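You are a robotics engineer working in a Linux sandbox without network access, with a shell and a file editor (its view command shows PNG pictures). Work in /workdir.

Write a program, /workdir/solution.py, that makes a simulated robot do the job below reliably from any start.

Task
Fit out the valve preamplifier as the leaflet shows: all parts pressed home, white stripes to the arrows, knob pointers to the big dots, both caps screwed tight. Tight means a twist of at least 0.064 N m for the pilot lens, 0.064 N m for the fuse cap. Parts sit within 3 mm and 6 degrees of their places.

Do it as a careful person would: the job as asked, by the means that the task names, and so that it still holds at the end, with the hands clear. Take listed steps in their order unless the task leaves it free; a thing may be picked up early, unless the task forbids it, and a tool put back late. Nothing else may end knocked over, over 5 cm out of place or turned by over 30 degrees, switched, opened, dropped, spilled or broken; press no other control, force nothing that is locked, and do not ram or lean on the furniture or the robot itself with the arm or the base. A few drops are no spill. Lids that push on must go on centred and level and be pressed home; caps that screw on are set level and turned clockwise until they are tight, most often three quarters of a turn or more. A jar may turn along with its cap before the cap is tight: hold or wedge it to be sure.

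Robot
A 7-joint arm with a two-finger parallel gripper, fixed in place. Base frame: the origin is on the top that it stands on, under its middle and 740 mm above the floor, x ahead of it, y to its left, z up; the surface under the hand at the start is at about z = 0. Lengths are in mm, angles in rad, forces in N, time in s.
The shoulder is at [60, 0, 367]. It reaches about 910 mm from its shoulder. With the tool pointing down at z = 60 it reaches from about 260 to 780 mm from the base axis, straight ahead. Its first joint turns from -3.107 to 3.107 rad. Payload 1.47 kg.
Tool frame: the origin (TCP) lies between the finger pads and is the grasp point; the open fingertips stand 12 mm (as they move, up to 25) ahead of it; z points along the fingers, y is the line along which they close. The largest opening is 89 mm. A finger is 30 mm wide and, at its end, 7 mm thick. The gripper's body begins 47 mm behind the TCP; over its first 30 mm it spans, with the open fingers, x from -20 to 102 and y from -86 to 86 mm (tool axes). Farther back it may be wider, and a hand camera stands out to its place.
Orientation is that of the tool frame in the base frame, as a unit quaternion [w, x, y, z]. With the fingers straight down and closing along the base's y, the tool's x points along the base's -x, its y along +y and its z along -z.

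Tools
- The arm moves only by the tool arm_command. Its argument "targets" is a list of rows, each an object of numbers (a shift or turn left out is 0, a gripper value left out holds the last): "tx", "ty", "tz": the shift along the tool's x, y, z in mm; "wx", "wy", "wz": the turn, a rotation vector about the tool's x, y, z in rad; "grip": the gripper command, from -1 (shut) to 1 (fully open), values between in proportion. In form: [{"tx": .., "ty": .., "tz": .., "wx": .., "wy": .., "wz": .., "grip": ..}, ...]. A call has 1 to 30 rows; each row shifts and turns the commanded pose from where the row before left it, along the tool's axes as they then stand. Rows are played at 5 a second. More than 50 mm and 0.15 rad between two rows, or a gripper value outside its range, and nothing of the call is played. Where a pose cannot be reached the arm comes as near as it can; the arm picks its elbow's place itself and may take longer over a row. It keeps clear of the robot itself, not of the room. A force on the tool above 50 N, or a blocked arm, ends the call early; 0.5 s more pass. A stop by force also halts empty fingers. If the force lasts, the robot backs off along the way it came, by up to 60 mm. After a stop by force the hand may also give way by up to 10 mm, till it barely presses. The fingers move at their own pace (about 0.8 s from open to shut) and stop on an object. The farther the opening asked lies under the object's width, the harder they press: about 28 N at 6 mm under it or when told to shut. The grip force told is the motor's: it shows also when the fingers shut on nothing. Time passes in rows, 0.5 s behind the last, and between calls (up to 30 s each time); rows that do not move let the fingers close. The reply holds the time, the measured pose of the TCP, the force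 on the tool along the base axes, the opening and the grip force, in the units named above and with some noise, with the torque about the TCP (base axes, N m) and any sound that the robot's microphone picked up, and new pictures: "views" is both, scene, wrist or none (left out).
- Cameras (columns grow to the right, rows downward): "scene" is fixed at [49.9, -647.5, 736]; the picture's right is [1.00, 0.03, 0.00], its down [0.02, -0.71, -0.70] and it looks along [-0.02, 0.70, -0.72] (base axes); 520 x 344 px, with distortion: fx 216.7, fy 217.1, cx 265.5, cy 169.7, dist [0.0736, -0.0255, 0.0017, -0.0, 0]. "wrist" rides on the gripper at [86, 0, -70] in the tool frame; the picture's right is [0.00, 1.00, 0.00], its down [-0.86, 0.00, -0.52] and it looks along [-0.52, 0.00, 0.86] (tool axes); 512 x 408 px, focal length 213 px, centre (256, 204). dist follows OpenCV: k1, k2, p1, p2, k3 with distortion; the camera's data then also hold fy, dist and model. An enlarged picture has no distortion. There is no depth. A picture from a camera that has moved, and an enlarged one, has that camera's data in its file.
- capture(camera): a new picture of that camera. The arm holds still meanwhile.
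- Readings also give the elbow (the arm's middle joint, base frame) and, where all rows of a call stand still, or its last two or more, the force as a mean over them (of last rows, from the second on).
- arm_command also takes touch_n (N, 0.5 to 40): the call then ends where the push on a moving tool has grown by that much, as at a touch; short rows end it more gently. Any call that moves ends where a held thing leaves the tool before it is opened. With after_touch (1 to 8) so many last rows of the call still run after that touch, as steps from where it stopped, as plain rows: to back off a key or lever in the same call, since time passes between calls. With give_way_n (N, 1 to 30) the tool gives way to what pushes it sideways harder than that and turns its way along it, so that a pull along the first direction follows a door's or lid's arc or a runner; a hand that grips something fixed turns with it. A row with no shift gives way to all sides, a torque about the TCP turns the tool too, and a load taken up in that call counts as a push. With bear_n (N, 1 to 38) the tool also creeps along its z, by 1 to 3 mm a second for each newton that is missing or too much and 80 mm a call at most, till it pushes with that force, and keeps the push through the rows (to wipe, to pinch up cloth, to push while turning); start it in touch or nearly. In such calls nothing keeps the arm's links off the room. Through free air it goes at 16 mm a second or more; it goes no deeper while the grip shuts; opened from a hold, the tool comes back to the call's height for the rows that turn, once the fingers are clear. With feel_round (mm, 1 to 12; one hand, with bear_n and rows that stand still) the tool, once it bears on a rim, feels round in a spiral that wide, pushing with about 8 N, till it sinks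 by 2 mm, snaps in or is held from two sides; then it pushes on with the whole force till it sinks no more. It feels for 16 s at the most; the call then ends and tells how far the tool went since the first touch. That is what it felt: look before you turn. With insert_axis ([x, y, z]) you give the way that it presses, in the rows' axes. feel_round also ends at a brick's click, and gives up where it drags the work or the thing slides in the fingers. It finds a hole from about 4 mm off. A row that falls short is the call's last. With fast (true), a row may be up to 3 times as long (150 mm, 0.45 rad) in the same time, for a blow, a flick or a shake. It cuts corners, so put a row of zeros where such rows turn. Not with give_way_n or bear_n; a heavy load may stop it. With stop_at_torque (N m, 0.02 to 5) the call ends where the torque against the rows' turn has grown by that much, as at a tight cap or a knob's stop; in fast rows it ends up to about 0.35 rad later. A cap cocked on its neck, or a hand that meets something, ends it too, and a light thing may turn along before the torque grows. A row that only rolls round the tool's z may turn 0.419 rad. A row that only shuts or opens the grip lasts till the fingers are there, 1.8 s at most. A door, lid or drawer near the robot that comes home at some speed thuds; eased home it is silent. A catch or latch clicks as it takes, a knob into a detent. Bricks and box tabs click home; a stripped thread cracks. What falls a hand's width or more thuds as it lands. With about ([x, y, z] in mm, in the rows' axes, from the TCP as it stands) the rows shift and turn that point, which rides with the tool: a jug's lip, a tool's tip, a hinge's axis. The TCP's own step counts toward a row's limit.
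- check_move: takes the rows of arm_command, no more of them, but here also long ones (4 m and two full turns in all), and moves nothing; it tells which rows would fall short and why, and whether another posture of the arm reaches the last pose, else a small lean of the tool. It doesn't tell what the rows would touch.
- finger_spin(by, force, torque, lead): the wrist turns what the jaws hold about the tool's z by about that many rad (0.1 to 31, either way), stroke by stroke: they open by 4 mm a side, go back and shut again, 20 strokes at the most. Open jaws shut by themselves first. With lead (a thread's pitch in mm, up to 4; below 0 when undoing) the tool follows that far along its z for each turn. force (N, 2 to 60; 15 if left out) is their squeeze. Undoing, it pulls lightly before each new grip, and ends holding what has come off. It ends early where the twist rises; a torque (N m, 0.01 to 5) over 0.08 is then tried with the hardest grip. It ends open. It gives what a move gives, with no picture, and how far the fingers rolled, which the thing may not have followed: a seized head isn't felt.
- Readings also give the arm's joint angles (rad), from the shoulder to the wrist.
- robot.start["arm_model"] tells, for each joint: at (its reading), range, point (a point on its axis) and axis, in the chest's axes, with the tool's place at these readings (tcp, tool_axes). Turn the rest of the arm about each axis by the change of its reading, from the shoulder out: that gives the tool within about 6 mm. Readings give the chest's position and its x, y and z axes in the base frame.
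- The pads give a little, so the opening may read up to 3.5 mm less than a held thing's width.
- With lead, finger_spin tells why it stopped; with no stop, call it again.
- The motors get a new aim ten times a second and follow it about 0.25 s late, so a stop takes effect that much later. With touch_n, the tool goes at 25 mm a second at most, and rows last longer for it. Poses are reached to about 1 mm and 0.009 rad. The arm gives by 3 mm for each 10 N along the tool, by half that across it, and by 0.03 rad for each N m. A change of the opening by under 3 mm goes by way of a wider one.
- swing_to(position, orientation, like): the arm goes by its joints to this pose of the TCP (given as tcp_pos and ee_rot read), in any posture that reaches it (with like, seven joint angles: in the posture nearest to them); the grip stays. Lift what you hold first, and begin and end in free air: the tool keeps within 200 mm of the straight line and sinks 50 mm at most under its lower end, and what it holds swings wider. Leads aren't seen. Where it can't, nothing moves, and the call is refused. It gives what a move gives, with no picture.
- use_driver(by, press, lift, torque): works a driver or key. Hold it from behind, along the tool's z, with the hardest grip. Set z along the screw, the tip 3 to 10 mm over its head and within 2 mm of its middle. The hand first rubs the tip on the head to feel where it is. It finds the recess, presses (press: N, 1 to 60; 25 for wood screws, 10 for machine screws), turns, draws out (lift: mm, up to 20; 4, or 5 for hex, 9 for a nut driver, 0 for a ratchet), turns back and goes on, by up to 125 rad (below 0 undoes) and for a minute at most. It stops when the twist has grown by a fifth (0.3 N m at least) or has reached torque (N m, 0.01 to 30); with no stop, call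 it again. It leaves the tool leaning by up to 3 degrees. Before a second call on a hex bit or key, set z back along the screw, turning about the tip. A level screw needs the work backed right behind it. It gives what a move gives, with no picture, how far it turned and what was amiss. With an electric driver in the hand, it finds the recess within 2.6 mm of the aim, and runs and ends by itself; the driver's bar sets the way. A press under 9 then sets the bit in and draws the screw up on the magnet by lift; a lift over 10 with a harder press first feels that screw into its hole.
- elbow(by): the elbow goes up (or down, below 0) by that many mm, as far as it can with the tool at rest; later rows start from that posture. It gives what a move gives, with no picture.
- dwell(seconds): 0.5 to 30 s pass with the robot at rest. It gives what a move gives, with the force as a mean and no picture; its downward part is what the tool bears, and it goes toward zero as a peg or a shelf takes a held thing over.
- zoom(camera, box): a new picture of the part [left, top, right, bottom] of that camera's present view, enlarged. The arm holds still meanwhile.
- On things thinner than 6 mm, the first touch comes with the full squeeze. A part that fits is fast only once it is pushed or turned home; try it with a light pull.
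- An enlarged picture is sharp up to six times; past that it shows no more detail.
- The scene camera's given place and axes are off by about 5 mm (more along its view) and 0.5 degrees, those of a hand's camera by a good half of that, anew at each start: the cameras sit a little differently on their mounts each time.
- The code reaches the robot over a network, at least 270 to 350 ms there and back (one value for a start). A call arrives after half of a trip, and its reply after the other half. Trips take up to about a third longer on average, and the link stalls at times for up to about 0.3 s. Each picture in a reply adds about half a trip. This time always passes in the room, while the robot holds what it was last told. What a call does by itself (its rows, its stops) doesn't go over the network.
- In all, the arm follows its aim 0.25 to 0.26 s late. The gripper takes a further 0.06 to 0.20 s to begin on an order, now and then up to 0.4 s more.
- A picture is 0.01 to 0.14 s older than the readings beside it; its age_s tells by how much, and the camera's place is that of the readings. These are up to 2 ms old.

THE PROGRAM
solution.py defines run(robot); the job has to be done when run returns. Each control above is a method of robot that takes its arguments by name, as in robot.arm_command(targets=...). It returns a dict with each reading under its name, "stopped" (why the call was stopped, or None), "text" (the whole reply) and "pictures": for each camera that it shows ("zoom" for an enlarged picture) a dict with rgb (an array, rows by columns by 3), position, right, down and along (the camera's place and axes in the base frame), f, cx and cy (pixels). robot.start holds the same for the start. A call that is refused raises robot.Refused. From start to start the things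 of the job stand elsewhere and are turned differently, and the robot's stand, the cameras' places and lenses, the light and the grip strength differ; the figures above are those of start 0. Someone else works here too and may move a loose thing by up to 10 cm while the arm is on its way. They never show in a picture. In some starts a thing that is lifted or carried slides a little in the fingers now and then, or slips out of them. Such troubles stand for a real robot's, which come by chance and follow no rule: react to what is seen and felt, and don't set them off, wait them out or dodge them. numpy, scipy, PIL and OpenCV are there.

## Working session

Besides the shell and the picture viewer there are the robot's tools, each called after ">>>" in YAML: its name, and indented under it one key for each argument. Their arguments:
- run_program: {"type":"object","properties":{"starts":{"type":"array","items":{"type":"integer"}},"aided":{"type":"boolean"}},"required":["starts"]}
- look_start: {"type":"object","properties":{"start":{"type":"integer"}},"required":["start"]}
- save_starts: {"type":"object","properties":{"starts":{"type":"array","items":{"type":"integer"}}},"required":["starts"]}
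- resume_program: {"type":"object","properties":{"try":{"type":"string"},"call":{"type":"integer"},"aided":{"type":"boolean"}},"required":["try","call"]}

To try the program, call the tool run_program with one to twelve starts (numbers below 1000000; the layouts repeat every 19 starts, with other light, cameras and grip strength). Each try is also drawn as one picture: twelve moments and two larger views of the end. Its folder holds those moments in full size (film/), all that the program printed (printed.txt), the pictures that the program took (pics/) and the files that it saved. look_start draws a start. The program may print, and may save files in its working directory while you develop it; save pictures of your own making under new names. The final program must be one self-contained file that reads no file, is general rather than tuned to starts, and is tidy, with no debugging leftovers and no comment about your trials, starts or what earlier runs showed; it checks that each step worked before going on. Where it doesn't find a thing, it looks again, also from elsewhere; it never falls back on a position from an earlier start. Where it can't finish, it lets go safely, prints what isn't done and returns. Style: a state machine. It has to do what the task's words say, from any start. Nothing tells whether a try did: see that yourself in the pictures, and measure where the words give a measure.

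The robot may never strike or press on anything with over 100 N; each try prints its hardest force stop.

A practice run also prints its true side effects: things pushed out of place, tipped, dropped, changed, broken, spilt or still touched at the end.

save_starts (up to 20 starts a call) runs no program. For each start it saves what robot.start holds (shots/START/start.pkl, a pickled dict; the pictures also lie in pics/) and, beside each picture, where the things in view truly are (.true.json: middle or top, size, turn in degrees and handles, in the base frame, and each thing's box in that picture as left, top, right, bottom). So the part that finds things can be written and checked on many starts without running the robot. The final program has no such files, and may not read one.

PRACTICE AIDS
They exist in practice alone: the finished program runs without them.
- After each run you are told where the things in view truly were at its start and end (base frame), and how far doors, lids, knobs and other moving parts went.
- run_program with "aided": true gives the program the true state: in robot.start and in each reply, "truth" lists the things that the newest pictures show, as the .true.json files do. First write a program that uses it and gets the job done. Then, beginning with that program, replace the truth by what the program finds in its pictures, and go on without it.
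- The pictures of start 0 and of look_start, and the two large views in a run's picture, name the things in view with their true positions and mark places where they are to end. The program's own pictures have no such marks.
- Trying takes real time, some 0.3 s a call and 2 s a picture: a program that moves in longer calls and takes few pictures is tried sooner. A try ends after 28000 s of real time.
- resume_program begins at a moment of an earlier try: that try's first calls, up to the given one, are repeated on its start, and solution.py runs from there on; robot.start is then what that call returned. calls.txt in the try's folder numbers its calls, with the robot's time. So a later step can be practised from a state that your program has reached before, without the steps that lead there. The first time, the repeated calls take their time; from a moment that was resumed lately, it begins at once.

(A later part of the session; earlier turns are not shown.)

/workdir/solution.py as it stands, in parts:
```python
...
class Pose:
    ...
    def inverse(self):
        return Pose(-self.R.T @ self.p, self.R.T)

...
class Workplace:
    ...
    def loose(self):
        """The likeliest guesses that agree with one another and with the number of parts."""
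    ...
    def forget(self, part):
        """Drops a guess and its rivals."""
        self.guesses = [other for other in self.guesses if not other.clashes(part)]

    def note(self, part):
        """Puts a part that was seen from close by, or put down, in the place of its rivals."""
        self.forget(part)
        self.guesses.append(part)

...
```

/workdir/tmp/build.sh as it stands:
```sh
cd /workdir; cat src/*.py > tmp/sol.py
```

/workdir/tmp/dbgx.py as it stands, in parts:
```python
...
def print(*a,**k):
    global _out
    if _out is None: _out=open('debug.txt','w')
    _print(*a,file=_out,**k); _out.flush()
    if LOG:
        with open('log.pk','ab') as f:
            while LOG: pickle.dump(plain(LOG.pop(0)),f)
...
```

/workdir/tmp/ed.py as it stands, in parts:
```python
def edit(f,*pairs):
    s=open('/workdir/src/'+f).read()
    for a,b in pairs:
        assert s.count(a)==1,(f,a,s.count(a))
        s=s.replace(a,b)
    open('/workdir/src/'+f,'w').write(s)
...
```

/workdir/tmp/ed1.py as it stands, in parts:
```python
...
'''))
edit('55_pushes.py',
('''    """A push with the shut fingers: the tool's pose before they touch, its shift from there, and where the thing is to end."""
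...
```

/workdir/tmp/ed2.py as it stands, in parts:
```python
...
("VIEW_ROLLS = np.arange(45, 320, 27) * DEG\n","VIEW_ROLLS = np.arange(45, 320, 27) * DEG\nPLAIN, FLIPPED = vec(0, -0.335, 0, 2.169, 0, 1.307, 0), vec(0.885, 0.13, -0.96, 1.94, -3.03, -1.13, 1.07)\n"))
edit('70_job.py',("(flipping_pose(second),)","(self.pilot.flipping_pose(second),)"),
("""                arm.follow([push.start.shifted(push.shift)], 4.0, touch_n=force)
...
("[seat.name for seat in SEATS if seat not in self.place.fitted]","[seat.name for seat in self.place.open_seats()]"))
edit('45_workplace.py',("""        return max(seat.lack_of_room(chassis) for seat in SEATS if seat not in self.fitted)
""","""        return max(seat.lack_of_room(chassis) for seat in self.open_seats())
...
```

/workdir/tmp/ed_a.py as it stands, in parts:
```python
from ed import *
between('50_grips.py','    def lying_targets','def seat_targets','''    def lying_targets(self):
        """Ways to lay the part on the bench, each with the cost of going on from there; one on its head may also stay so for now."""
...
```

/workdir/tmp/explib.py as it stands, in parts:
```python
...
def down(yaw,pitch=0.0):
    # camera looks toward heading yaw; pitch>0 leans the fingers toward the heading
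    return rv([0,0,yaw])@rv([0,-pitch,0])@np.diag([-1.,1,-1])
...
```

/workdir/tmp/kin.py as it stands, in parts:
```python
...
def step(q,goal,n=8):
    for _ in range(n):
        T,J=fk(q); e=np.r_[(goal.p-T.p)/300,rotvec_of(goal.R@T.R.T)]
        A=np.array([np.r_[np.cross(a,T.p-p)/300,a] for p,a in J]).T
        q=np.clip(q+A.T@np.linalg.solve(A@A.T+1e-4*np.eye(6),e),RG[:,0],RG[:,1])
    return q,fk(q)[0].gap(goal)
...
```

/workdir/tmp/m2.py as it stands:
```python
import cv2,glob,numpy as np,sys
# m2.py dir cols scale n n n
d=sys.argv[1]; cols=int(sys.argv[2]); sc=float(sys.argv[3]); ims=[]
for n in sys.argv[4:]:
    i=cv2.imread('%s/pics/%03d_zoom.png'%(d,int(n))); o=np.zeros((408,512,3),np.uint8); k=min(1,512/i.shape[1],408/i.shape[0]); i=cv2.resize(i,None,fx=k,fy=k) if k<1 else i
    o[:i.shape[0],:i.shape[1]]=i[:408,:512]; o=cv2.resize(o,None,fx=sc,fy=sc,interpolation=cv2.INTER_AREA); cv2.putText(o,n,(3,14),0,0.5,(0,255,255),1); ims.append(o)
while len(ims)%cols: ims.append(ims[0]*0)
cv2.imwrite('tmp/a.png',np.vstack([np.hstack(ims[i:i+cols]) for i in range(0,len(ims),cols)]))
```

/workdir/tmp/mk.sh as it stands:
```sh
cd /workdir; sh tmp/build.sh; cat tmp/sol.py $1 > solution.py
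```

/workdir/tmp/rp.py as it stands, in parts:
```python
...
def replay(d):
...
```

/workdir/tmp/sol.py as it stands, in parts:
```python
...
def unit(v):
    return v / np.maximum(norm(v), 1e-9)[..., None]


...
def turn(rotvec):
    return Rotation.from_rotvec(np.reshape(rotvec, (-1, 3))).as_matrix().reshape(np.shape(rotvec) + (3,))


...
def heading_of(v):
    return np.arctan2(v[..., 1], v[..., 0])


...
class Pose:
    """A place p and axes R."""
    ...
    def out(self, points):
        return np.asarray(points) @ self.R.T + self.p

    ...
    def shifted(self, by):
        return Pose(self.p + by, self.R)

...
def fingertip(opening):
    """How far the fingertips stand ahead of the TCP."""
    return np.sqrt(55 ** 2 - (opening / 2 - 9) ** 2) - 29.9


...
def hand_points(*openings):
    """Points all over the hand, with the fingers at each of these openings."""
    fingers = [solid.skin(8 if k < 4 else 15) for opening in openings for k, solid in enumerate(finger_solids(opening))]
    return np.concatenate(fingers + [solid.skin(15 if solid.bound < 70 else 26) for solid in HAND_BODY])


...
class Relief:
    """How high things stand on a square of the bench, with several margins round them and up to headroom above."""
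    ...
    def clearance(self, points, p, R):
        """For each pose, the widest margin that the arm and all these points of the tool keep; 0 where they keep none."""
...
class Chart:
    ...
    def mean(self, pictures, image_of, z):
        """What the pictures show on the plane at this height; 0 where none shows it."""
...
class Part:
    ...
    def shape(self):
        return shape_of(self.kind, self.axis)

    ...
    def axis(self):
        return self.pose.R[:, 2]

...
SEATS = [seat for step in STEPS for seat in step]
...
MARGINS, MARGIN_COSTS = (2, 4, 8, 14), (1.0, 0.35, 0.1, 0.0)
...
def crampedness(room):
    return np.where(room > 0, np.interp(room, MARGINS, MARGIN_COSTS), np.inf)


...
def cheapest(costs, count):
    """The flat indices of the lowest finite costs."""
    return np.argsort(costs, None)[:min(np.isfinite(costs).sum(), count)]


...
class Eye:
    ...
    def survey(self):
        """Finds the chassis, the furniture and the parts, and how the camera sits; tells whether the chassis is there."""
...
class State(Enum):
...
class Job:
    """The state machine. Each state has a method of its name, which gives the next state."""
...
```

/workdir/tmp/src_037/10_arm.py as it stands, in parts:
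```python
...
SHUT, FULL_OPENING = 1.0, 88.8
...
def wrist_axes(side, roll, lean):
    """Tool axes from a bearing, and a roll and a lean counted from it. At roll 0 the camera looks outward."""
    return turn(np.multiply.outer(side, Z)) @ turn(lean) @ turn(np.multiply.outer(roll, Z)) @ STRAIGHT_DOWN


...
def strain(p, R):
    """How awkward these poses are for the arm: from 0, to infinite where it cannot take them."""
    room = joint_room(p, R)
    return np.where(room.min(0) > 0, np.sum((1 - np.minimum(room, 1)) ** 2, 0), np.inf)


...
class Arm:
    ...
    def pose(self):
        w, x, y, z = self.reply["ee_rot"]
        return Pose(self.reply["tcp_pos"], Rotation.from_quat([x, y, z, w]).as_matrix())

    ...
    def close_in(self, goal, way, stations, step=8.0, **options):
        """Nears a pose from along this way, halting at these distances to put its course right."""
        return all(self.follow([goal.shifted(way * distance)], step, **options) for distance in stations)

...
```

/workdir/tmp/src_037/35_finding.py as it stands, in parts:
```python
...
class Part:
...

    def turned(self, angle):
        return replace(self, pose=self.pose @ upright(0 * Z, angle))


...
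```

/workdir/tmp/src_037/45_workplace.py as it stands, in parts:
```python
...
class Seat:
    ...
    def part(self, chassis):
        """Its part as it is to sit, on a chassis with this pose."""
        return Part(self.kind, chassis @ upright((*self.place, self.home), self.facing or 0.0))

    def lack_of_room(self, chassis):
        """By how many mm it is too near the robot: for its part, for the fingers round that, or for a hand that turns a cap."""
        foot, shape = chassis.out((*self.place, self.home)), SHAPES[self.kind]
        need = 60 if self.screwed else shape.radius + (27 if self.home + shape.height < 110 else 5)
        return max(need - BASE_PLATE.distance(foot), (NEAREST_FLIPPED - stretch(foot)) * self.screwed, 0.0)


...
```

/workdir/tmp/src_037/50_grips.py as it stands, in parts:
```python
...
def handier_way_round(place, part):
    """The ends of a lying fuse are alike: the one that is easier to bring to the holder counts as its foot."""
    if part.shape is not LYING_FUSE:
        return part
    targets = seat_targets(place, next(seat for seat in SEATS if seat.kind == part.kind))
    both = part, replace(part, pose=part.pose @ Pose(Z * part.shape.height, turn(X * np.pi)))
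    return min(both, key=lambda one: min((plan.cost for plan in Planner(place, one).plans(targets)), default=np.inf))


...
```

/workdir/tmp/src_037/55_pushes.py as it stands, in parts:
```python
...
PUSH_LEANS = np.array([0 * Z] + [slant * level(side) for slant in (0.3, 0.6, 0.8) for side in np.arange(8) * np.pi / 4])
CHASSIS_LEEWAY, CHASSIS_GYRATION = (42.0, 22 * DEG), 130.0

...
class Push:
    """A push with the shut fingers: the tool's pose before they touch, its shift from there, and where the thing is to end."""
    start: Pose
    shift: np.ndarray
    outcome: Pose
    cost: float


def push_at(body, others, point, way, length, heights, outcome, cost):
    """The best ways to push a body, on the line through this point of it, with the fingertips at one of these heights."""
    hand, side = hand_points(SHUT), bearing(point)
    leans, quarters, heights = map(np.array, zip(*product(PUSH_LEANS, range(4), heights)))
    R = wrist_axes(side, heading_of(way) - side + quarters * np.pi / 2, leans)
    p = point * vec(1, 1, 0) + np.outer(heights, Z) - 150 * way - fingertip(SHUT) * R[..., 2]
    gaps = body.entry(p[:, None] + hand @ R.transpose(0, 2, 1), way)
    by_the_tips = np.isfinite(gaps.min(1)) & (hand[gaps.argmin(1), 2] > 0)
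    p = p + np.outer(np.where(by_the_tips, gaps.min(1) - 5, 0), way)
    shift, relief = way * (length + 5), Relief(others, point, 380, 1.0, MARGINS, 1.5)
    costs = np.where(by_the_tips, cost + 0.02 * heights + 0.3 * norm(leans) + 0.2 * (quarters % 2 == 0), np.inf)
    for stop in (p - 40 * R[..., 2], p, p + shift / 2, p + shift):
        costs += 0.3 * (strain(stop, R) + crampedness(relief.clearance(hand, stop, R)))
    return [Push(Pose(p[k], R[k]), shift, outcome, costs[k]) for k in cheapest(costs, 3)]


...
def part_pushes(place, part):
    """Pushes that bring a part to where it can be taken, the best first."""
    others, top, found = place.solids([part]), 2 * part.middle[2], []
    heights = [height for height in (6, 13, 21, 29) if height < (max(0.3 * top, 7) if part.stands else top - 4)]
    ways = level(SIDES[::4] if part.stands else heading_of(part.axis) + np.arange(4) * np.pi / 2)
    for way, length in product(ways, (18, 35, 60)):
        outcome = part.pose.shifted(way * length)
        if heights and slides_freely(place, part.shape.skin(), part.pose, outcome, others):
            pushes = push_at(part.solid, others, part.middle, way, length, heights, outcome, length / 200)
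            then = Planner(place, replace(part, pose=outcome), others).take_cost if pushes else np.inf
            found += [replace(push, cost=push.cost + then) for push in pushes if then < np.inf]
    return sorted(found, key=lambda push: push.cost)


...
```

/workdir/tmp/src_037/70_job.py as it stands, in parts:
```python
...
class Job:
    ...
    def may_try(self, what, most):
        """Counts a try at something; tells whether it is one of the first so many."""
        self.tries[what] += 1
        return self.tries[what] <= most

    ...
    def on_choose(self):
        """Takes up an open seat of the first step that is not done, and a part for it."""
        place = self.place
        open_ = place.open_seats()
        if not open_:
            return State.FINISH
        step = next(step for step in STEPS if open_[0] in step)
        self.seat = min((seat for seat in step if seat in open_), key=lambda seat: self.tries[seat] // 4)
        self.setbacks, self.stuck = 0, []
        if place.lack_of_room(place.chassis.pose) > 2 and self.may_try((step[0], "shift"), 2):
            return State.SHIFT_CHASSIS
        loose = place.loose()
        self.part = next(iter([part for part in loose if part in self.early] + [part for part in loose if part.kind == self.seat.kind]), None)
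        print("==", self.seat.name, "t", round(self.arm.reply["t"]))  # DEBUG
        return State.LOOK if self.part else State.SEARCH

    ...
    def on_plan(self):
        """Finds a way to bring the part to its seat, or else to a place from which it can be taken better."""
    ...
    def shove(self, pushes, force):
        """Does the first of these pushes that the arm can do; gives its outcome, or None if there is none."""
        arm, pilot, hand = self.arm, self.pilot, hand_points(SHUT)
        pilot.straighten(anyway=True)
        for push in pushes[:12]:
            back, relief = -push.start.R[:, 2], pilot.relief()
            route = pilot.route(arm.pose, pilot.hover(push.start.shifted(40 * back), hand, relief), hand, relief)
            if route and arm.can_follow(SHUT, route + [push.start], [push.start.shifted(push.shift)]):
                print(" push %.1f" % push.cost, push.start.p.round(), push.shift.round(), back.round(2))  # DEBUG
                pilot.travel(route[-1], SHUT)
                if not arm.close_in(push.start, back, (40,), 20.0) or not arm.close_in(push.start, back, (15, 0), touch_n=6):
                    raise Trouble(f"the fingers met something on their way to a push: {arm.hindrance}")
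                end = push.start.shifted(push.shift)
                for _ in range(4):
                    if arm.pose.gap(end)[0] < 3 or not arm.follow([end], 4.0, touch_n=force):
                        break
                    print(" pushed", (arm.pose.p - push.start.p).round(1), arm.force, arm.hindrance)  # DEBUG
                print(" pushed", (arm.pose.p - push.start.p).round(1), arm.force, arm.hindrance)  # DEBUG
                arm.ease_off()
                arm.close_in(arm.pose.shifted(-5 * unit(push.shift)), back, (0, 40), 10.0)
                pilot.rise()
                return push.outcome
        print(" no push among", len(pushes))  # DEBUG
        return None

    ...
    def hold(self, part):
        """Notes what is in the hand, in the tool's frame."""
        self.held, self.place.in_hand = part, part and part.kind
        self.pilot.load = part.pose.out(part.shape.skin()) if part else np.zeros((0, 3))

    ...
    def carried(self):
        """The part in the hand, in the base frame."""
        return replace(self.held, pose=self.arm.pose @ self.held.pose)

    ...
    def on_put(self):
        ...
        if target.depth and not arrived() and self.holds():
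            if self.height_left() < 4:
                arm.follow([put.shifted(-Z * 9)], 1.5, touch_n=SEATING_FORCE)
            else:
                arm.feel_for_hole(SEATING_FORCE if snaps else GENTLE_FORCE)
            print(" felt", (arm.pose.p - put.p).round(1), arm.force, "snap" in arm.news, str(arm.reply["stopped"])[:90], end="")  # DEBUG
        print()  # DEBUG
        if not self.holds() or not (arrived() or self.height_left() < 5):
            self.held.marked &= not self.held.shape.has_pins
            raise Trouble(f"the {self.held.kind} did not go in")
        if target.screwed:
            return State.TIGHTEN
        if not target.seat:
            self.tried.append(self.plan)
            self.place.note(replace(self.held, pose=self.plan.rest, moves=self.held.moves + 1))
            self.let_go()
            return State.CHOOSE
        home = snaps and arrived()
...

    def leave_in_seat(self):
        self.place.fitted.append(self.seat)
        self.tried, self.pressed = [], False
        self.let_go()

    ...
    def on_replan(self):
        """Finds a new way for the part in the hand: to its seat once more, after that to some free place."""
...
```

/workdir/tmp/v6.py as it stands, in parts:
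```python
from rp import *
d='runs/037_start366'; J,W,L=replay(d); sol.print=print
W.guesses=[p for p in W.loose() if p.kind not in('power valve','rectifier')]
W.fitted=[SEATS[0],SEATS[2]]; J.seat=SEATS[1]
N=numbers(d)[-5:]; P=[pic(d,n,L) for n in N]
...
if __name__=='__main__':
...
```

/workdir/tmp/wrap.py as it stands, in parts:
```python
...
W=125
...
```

```bash
cd /workdir/tmp; cat > e2.py <<'E'
from ed import *
edit('45_workplace.py',('need = 60 if','need = 62.5 if'))
edit('55_pushes.py',
('''    """A push with the shut fingers: the tool's pose before they touch, its shift from there, and where the thing is to end."""
''','''    """A push with the shut fingers: the tool's pose before they touch, its shift from there, and where the thing is to end.

    In one that rolls the thing, they first come down on its top.
    """
'''),
('''    outcome: Pose
    cost: float

''','''    outcome: Pose
    cost: float
    rolls: bool = False


def stroke_costs(p, R, shift, others):
    """How awkward and how cramped it is to come to each of these poses with the fingers shut, and to shift from there."""
    hand, relief = hand_points(SHUT), Relief(others, p.mean(0), 440, 1.0, MARGINS, 1.5)
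    stops = p - 40 * R[..., 2], p, p + shift / 2, p + shift
    return 0.3 * sum(strain(stop, R) + crampedness(relief.clearance(hand, stop, R)) for stop in stops)

'''),
('''    shift, relief = way * (length + 5), Relief(others, point, 380, 1.0, MARGINS, 1.5)
''','''    shift = way * (length + 5)
'''),
('''    for stop in (p - 40 * R[..., 2], p, p + shift / 2, p + shift):
        costs += 0.3 * (strain(stop, R) + crampedness(relief.clearance(hand, stop, R)))
    return [Push(Pose(p[k], R[k]), shift, outcome, costs[k]) for k in cheapest(costs, 3)]
''','''    costs += stroke_costs(p, R, shift, others)
    return [Push(Pose(p[k], R[k]), shift, outcome, costs[k]) for k in cheapest(costs, 3)]


def roll_at(part, others, way, outcome):
    """The best ways to roll a lying part from above, along the width of the fingertips."""
    radius, low, high = part.shape.waists[0]
    spots, halves, leans = map(np.array, zip(*product(np.linspace(low, high, 5)[1:4], range(2), (-0.6, -0.3, 0, 0.3, 0.6))))
    R = turn(np.outer(leans, way)) @ wrist_axes(heading_of(way), halves * np.pi, 0 * Z)
    p = part.pose.out(np.outer(spots, Z)) + Z * (radius + 6) - way * ROLL_LENGTH / 2 - fingertip(SHUT) * R[..., 2]
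    shift = way * 2 * ROLL_LENGTH
    costs = 1.5 + 0.01 * spots + stroke_costs(p - 6 * Z, R, shift, others)
    return [Push(Pose(p[k], R[k]), shift, outcome, costs[k], rolls=True) for k in cheapest(costs, 3)]
'''),
('''CHASSIS_LEEWAY, CHASSIS_GYRATION =''','''ROLL_LENGTH = 24.0
CHASSIS_LEEWAY, CHASSIS_GYRATION ='''),
('''    for way, length in product(ways, (18, 35, 60)):
''','''    ways_to_roll = ways[1::2] if abs(part.axis[2]) < 0.2 and not part.sink else []
    for way, length in [*product(ways, (18, 35, 60)), *product(ways_to_roll, [ROLL_LENGTH])]:
'''),
('''            pushes = push_at(part.solid, others, part.middle, way, length, heights, outcome, length / 200)
''','''            if length == ROLL_LENGTH:
                pushes = roll_at(part, others, way, outcome)
            else:
                pushes = push_at(part.solid, others, part.middle, way, length, heights, outcome, length / 200)
'''))
edit('70_job.py',
('''                end = push.start.shifted(push.shift)
''','''                if push.rolls:
                    arm.shift(-Z * 12, 1.0, touch_n=2)
                    print(" bears", (arm.pose.p - push.start.p).round(1), arm.force, arm.hindrance)  # DEBUG
                end = (arm.pose if push.rolls else push.start).shifted(push.shift)
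'''),
('arm.close_in(arm.pose.shifted(-5 * unit(push.shift)), back','arm.close_in(arm.pose.shifted(5 * (Z if push.rolls else -unit(push.shift))), back'),
('self.may_try((step[0], "shift"), 2)','self.may_try((step[0], "shift", self.tries[self.seat] // 8), 2)'))
E
python3 e2.py; cd ..; sh tmp/build.sh; cat > tmp/v7.py <<'E'
from v6 import *
t=time.time()
for p in part_pushes(W,J.part): print(p.start.p,p.start.R[:,0],p.start.R[:,2],p.shift,round(p.cost,2),p.rolls)
print(time.time()-t)
E
OMP_NUM_THREADS=1 python3 tmp/v7.py; sed -n 95,146p src/10_arm.py
```

```text
 identify power valve [ 446. -465.   18.] 0.00: [('power valve', '0.37', '0.69'), ('power valve', '0.17', '0.36'), ('power valve', '0.14', '0.31'), ('power valve', '0.12', '0.25')]
[ 446.15 -464.76   19.01] [-1.   -0.03  0.  ] 0.2142925767744415 [ 391.73 -483.2     0.  ] [-0. -1.  0.] [('red knob', array([ 313., -445.,   10.])), ('bulb', array([ 238., -435.,   14.]))]
[ 452.72 -476.58   66.76] [-0.03  1.   -0.  ] [-0.3  -0.01 -0.96] [-1.4  47.98  0.  ] 3.78 True
[ 445.5  -476.79   67.85] [-0.03  1.    0.  ] [ 0.  0. -1.] [-1.4  47.98  0.  ] 3.9 True
1.9044232368469238
    def __init__(self, robot):
        self.robot = robot
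        self.reply, self.model = robot.start, robot.start["arm_model"]
        self.news = ""

    @property
    def pose(self):
        w, x, y, z = self.reply["ee_rot"]
        return Pose(self.reply["tcp_pos"], Rotation.from_quat([x, y, z, w]).as_matrix())

    @property
    def force(self):
        return np.array(self.reply["ft_force"], float)

    @property
    def width(self):
        return float(self.reply["width"])

    @property
    def joints(self):
        return np.array(self.reply["joint angles"], float)

    def pose_at(self, joints):
        """Where the tool is with these joint angles."""
        model, pose = self.model, Pose(SHOULDER * Z)
        for angle, point, axis in zip(joints - model["at"], np.array(model["point"]), np.array(model["axis"])):
            pose = pose @ Pose(point, turn(axis * angle)) @ Pose(-point)
        return pose @ Pose(model["tcp"], np.transpose(model["tool_axes"]))

    def call(self, control, **arguments):
        """Works one of the robot's controls; tells whether nothing hindered it."""
        self.reply = getattr(self.robot, control)(**arguments)
        self.news += self.reply["text"]
        return not self.hindrance

    @property
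    def hindrance(self):
        complaints = (words for words in ("out of reach", "leant on something") if words in self.reply["text"])
        return self.reply["stopped"] or next(complaints, None)

    def rows(self, poses, step=48.0, roll=0.148):
        """The rows that lead in straight legs through these poses."""
        rows, at = [], self.pose
        for goal in poses:
            shift, angle = at.gap(goal)
            count = max(int(np.ceil(max(shift / step, angle / roll))), 1)
            for here in [at.blend(goal, (k + 1) / count) for k in range(count)]:
                move = at.inverse() @ here
                rows.append(dict(zip(("tx", "ty", "tz", "wx", "wy", "wz"), map(float, np.r_[move.p, rotvec_of(move.R)]))))
                at = here
        return rows
```

```bash
cd /workdir; sed -n 398,408p runs/037_start366/calls.txt; cat tmp/dbg.py > tmp/dbgr.py; cat >> tmp/dbgr.py <<'E'
_survey=Job.on_survey
def on_survey(self):
    self.place.fitted=[SEATS[0],SEATS[2]]
    self.eye.survey(); return State.CHOOSE
Job.on_survey=on_survey
_choose=Job.on_choose
def on_choose(self):
    return State.FINISH if len(self.place.fitted)>2 else _choose(self)
Job.on_choose=on_choose
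MOST_LOOKS=7
E
sh tmp/mk.sh tmp/dbgr.py
```

```text
398 764.4 s zoom
399 778.3 s arm_command
400 780.6 s swing_to
401 794.5 s arm_command
402 795.6 s swing_to
403 796.0 s check_move
404 799.0 s arm_command
405 799.4 s zoom
406 800.0 s check_move
407 804.7 s arm_command
408 805.0 s zoom
```

>>> resume_program:
  try: "037_start366"
  call: 403

```text
start 366: the program ran to its end; ended at 1117 s after 175 calls; force stops 0; side effects: none; picture: runs/038_start366/film.png
truly, at the start (base frame, mm): preamplifier chassis middle [390.0, -275.0, 56.0], turned 180.0 degrees; short glass valve middle [791.0, -371.0, 39.0], turned 142.0 degrees; short glass valve middle [464.0, -116.0, 39.0], turned -165.0 degrees; short glass valve middle [580.0, -95.0, 39.0], turned -106.0 degrees; tall glass valve middle [636.0, -484.0, 18.0], turned 33.0 degrees; tall glass valve middle [429.0, -449.0, 19.0], turned 83.0 degrees; rectifier glass valve middle [726.0, -490.0, 16.0], turned -108.0 degrees; input transformer middle [383.0, -88.0, 35.0], turned -14.0 degrees; output transformer middle [572.0, -24.0, 35.0], turned -155.0 degrees; valve shield middle [97.0, -516.0, 43.0], turned -69.0 degrees; valve shield middle [108.0, -380.0, 43.0], turned -7.0 degrees; valve shield middle [23.0, -187.0, 43.0], turned -125.0 degrees; pointer knob middle [182.0, -363.0, 10.0], turned -119.0 degrees; pointer knob middle [318.0, -103.0, 10.0], turned -34.0 degrees; pointer knob middle [312.0, -445.0, 10.0], turned 180.0 degrees; pointer knob middle [11.0, -253.0, 10.0], turned -36.0 degrees
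truly, at the end (base frame, mm): preamplifier chassis middle [390.0, -275.0, 56.0], turned -180.0 degrees; short glass valve middle [791.0, -371.0, 39.0], turned 142.0 degrees; short glass valve middle [464.0, -116.0, 39.0], turned -165.0 degrees; short glass valve middle [580.0, -95.0, 39.0], turned -106.0 degrees; tall glass valve middle [518.0, -345.0, 109.0], turned -180.0 degrees; tall glass valve middle [450.0, -345.0, 109.0], turned 180.0 degrees; rectifier glass valve middle [382.0, -345.0, 103.0], turned 179.0 degrees; input transformer middle [383.0, -88.0, 35.0], turned -14.0 degrees; output transformer middle [572.0, -24.0, 35.0], turned -155.0 degrees; valve shield middle [97.0, -516.0, 43.0], turned -69.0 degrees; valve shield middle [108.0, -380.0, 43.0], turned -7.0 degrees; valve shield middle [23.0, -187.0, 43.0], turned -125.0 degrees; pointer knob middle [182.0, -363.0, 10.0], turned -119.0 degrees; pointer knob middle [318.0, -103.0, 10.0], turned -34.0 degrees; pointer knob middle [312.0, -445.0, 10.0], turned 180.0 degrees; pointer knob middle [11.0, -253.0, 10.0], turned -36.0 degrees
fitted 3 t 1116.6 cpu 80 MB 220
```

```bash
cd /workdir; ls runs | tail -2; cut -c1-220 runs/038*/debug.txt
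```

```text
037_start379
038_start366
calibrated ['0.91'] [ 390.4 -275.8   -0. ] [-0.6  2.  -2.5  4.4 -1.1 -0.6]
 straighten [-0.23, -1.176, -0.958, 2.379, -0.869, 1.662, -0.749] -> [-1.443, -0.333, -0.047, 2.168, -0.016, 1.309, -1.143]
calibrated ['0.91'] [ 390.4 -275.9   -0. ] [-0.3  1.5 -2.7  3.1 -2.  -0.6]
survey [ 390.4 -275.9   -0. ] -180.0 17 [-0.274  1.51  -2.677  0.003 -0.002 -0.001]
== right power valve t 921
 identify power valve [ 448. -466.   16.] 0.39: [('power valve', '0.40', '0.69'), ('power valve', '0.38', '0.69'), ('power valve', '0.34', '0.64'), ('power valve', '0.26', '0.46')]
 study power valve [ 446.1 -465.    18.6] [-1.   -0.03  0.01] mark 0.21 views 5 
 straighten [-0.983, 0.604, 0.227, 1.66, -0.565, 1.009, -1.932] -> [-0.88, -0.335, -0.024, 2.168, -0.009, 1.309, -1.154]
 no plan; take cost inf
 straighten [-0.88, -0.335, -0.024, 2.168, -0.009, 1.309, -1.154] -> [-0.883, -0.332, -0.021, 2.166, -0.007, 1.309, -1.145]
 push 3.8 [ 453. -477.   66.] [-1. 48.  0.] [0.3  0.01 0.96]
 bears [-0.5 -0.1 -5.1] [-0.2 -0.1 -0.4] stopped in row 9: the force on the tool changed by as much as was asked; the commanded pose now lies on the row's line, as far along as the tool got
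 pushed [-1.8 48.8 -5.2] [-0.1 -0.1 -0.1] None
 pushed [-1.8 48.8 -5.2] [-0.1 -0.1 -0.1] None
 identify power valve [ 445. -441.   19.] 0.40: [('power valve', '0.42', '0.77'), ('power valve', '0.42', '0.75'), ('power valve', '0.36', '0.60'), ('power valve', '0.35', '0.74'), ('power valve', '0.19', '0.39')]
 study power valve [ 445.6 -444.5   19.1] [-1.   -0.02  0.  ] mark 0.74 views 2 
 plan 3.8 [  -4. -490.   18.] slant 90 gap 7.0 w 36.8
 still there: share 0.71 moved [-0.2 -0.1 -0.3] mark 0.2 0.71
 take miss [-0.5 -0.5 -0.2] width 36.7 force [0.5 0.4 0. ] 27.9
 in hand: 0.53/0.53 [1. 1. 0.] share 0.51 moved [-0.1  0.   0.1] 0.2 mark 0.4 0.45 
 trim [-0.3 -1. ] [0.5 0.5] [-0.1 -0.5] [-0.3 -0.2] [-0.3 -0.2] put [-0.6 -1.2  0.5] [ 0.  -0.3  0.2] False
== right power valve t 1056
 identify power valve [ -57. -492.   18.] 0.42: [('power valve', '0.34', '0.62'), ('power valve', '0.34', '0.66'), ('power valve', '0.34', '0.55'), ('power valve', '0.28', '0.47'), ('power valve', '0.26', '0.38')]
 study power valve [ -57.1 -492.6   18.6] [-1.   -0.05  0.03] mark 0.73 views 2 
 plan 1.9 seat slant 45 gap 7.0 w 36.8
 still there: share 0.73 moved [-0.3  0.5 -0.1] mark 0.0 0.00
 take miss [-0.2 -0.9  0.9] width 37.0 force [0.2 0.2 0.1] 27.8
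 fixture 0.93 [-0.5 -0.  -0. ] in hand: 0.65/0.58 [ 0. -2.  0.] share 0.46 moved [-0.  -0.  -0.1] 0.1 mark 0.0 0.00 
 trim [ 0.1 -1.1] [-0.6  0.8] [-1.2 -0.4] [-0.5 -0. ] [1.  0.6] put [-1.8  0.1 -0.3] [-1.9  2.3  2.6] True
 seated: share 0.73 [-0.3 -0.3 -0.5] mark 0.0 0.00 
 seated: share 0.73 [-0.1 -0.4  0.1] mark 0.3 0.77 
Not done: left pre valve, middle pre valve, right pre valve, left shield, middle shield, right shield, input transformer, output transformer, gain knob, bass knob, treble knob, level knob, bulb, fuse, pilot lens, fuse ca
```

```bash
cd /workdir; grep -n "ROLL_LENGTH" src/*.py; python3 - <<'E'
L=[l.split() for l in open('runs/037_start363/calls.txt')]
L=[l for l in L if l[0].isdigit() and 330<int(l[0])<1100]
ab={'zoom':'z','arm_command':'a','check_move':'c','swing_to':'S','finger_spin':'F'}
print(''.join(('[%s]'%l[0] if int(l[0])%50==0 else '')+ab.get(l[3],l[3]) for l in L))
E
```

```text
src/55_pushes.py:6:ROLL_LENGTH = 24.0
src/55_pushes.py:50:    p = part.pose.out(np.outer(spots, Z)) + Z * (radius + 6) - way * ROLL_LENGTH / 2 - fingertip(SHUT) * R[..., 2]
src/55_pushes.py:51:    shift = way * 2 * ROLL_LENGTH
src/55_pushes.py:68:    for way, length in [*product(ways, (18, 35, 60)), *product(ways_to_roll, [ROLL_LENGTH])]:
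src/55_pushes.py:71:            if length == ROLL_LENGTH:
azaaaaaaaaaazcazcaz[350]cazcazaaaaaaaaaaaScazcazcazcazcazaSccazaaaaaaaaaza[400]aaaaaaaaaacazcazcazaaaaaaaazazaaaaaaaaazcazcazcaza[450]aaaaaaazazaaaaaaaaaaaazcazcazcazcazcazcazcazcazaaa[500]Sazzazzazzazzazzazzazzazzazzazzazzazzazzazzazzazza[550]zzazzazzccazcazcazaaaaaaaazazaaaaaaaSazazaaaaaaaSa[600]zazaaaaaaaSaazaaaaaaaaacazcazcazaaaaaaaazazaaaaaaa[650]aSazazaaaaaaaSazazaaaaaaaSaazaaaaaaaaaaacazcazcaza[700]aaaaaaazazaaaaaaaaSazazaaaaaaaaaaaaSazazaaaaaaaaaS[750]aazaaaaaaaaaaacazcazcazaaaaaaaazazaaaaaaaaaaaaSaza[800]zaaaaaaaaaSazazaaaaaaaaSaaaaScazcazcazcazcazaSccaz[850]aaaaaaaaazaaaaaaaaaacazcazccazaaaaaaaaazaaaaaacazc[900]azaSccazaaaaaaaaazaaaaaaaaaaacazcazccazaaaaaaaaaza[950]aaaaaaaaacazcazcazaaaaaaaazazaaaaaaaaaazcazcazcaza[1000]aaaaaaazazaaaaaaaaaaazcazcazcazcazaaaaaaaazazaaaaa[1050]aazcaazcazcazcazaaaaaaaaazazaaaaaazcazcazcazcazcaz
```

View /workdir/runs/037_start363/film.png

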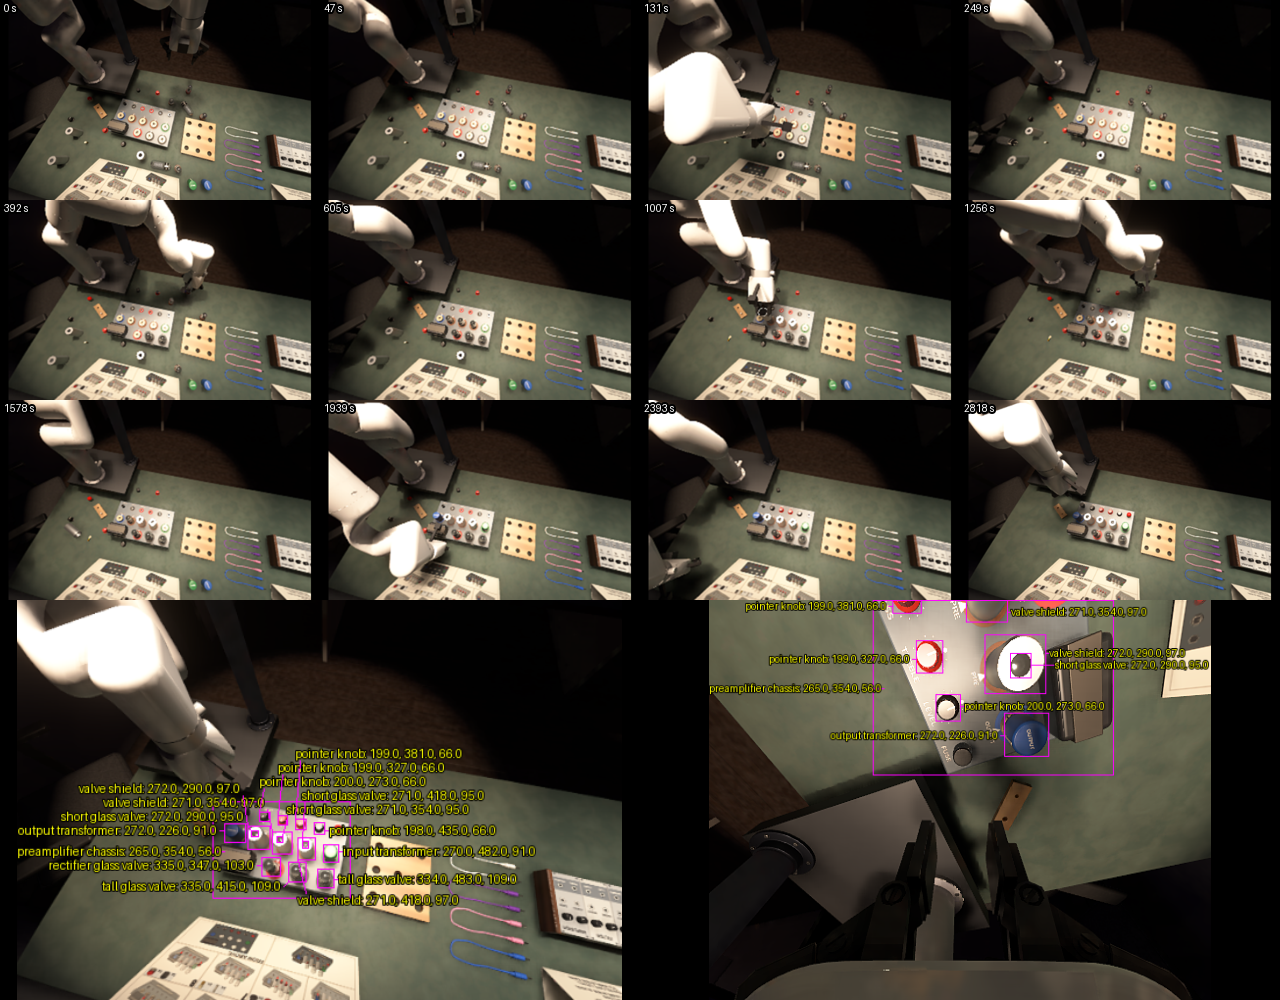

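```bash
cd /workdir; ls runs/037_start363/pics | grep png | awk -F_ '$1+0>556 && $1+0<660' | tr '\n' ' '; OMP_NUM_THREADS=1 python3 tmp/m2.py runs/037_start363 4 0.6 $(ls runs/037_start363/pics | grep png | awk -F_ '$1+0>558 && $1+0<645{print $1}' | sed -n '1,4p;11,14p')
```

```text
557_zoom.png 558_zoom.png 560_zoom.png 561_zoom.png 563_zoom.png 564_zoom.png 566_zoom.png 567_zoom.png 569_zoom.png 570_zoom.png 573_zoom.png 574_zoom.png 576_zoom.png 577_zoom.png 579_zoom.png 580_zoom.png 582_zoom.png 583_zoom.png 585_zoom.png 586_zoom.png 588_zoom.png 589_zoom.png 591_zoom.png 592_zoom.png 594_zoom.png 595_zoom.png 597_zoom.png 598_zoom.png 600_zoom.png 601_zoom.png 603_zoom.png 604_zoom.png 609_zoom.png 612_zoom.png 615_zoom.png 624_zoom.png 626_zoom.png 637_zoom.png 639_zoom.png 649_zoom.png 651_zoom.png 
```

View /workdir/tmp/a.png

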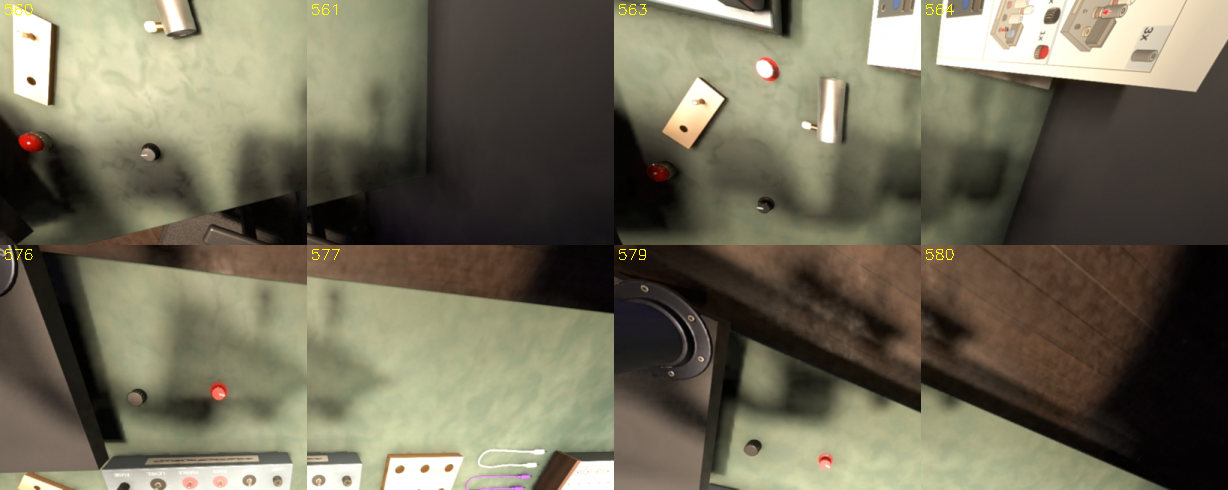

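```bash
cd /workdir/tmp; cat > e3.py <<'E'
from ed import *
edit('55_pushes.py',('    shift = way * 2 * ROLL_LENGTH\n','    shift = way * 2 * ROLL_LENGTH - Z\n'))
edit('35_finding.py',('''    def turned(self, angle):
''','''    def end_for_end(self):
        return replace(self, pose=self.pose @ Pose(Z * self.shape.height, turn(X * np.pi)))

    def turned(self, angle):
'''))
edit('50_grips.py',('part, replace(part, pose=part.pose @ Pose(Z * part.shape.height, turn(X * np.pi)))','part, part.end_for_end()'))
edit('70_job.py',('''            self.held.marked &= not self.held.shape.has_pins
''','''            self.doubt_held_part()
'''),
('''    def leave_in_seat(self):
''','''    def doubt_held_part(self):
        """Pins that do not go in may be turned wrongly, and a fallen shield that twice does not may be upside down."""
        self.held.marked &= not self.held.shape.has_pins
        if self.held.kind == "shield" and self.held.fallen and self.setbacks:
            self.hold(self.held.end_for_end())

    def leave_in_seat(self):
'''))
E
python3 e3.py; cd ..; sh tmp/final.sh; python3 tmp/lint.py solution.py | grep -v "unused local"; grep -c DEBUG solution.py; python3 -c "import solution"; cp solution.py tmp/final_039.py; rm -rf tmp/src_039; cp -r src tmp/src_039
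cat > tmp/v8.py <<'E'
from rp import *
d='runs/037_start366'; J,W,L=replay(d); sol.print=print
W.fitted=SEATS[:6]; J.seat=SEATS[6]
J.part=replace([p for p in W.loose() if p.kind=='shield'][0],marked=True,sure=True,fallen=True); W.note(J.part)
print(J.on_plan()); W.forget(J.part); J.hold(replace(J.part,pose=J.plan.take.inverse()@J.part.pose)); J.setbacks=1; J.doubt_held_part(); J.setbacks=2
print(J.carried.axis, J.on_replan(), J.plan.goal.R[:,2])
E
export OMP_NUM_THREADS=1; (python3 tmp/v8.py & python3 tmp/v7.py | tail -3; wait)
```

```text
unused globals ['TO_BIG_DOT', 'run']
unused methods []
0
[ 452.72 -476.58   66.76] [-0.03  1.   -0.  ] [-0.3  -0.01 -0.96] [-1.4  47.98 -1.  ] 3.78 True
[ 445.5  -476.79   67.85] [-0.03  1.    0.  ] [ 0.  0. -1.] [-1.4  47.98 -1.  ] 3.9 True
2.09104585647583
 plan 0.7 seat slant 0 gap 7.0 w 39.4
State.PICK
 replan 4.8 [ -43. -476.   56.]
[ 0. -0. -1.] State.CARRY [ 0.84 -0.35 -0.42]
```

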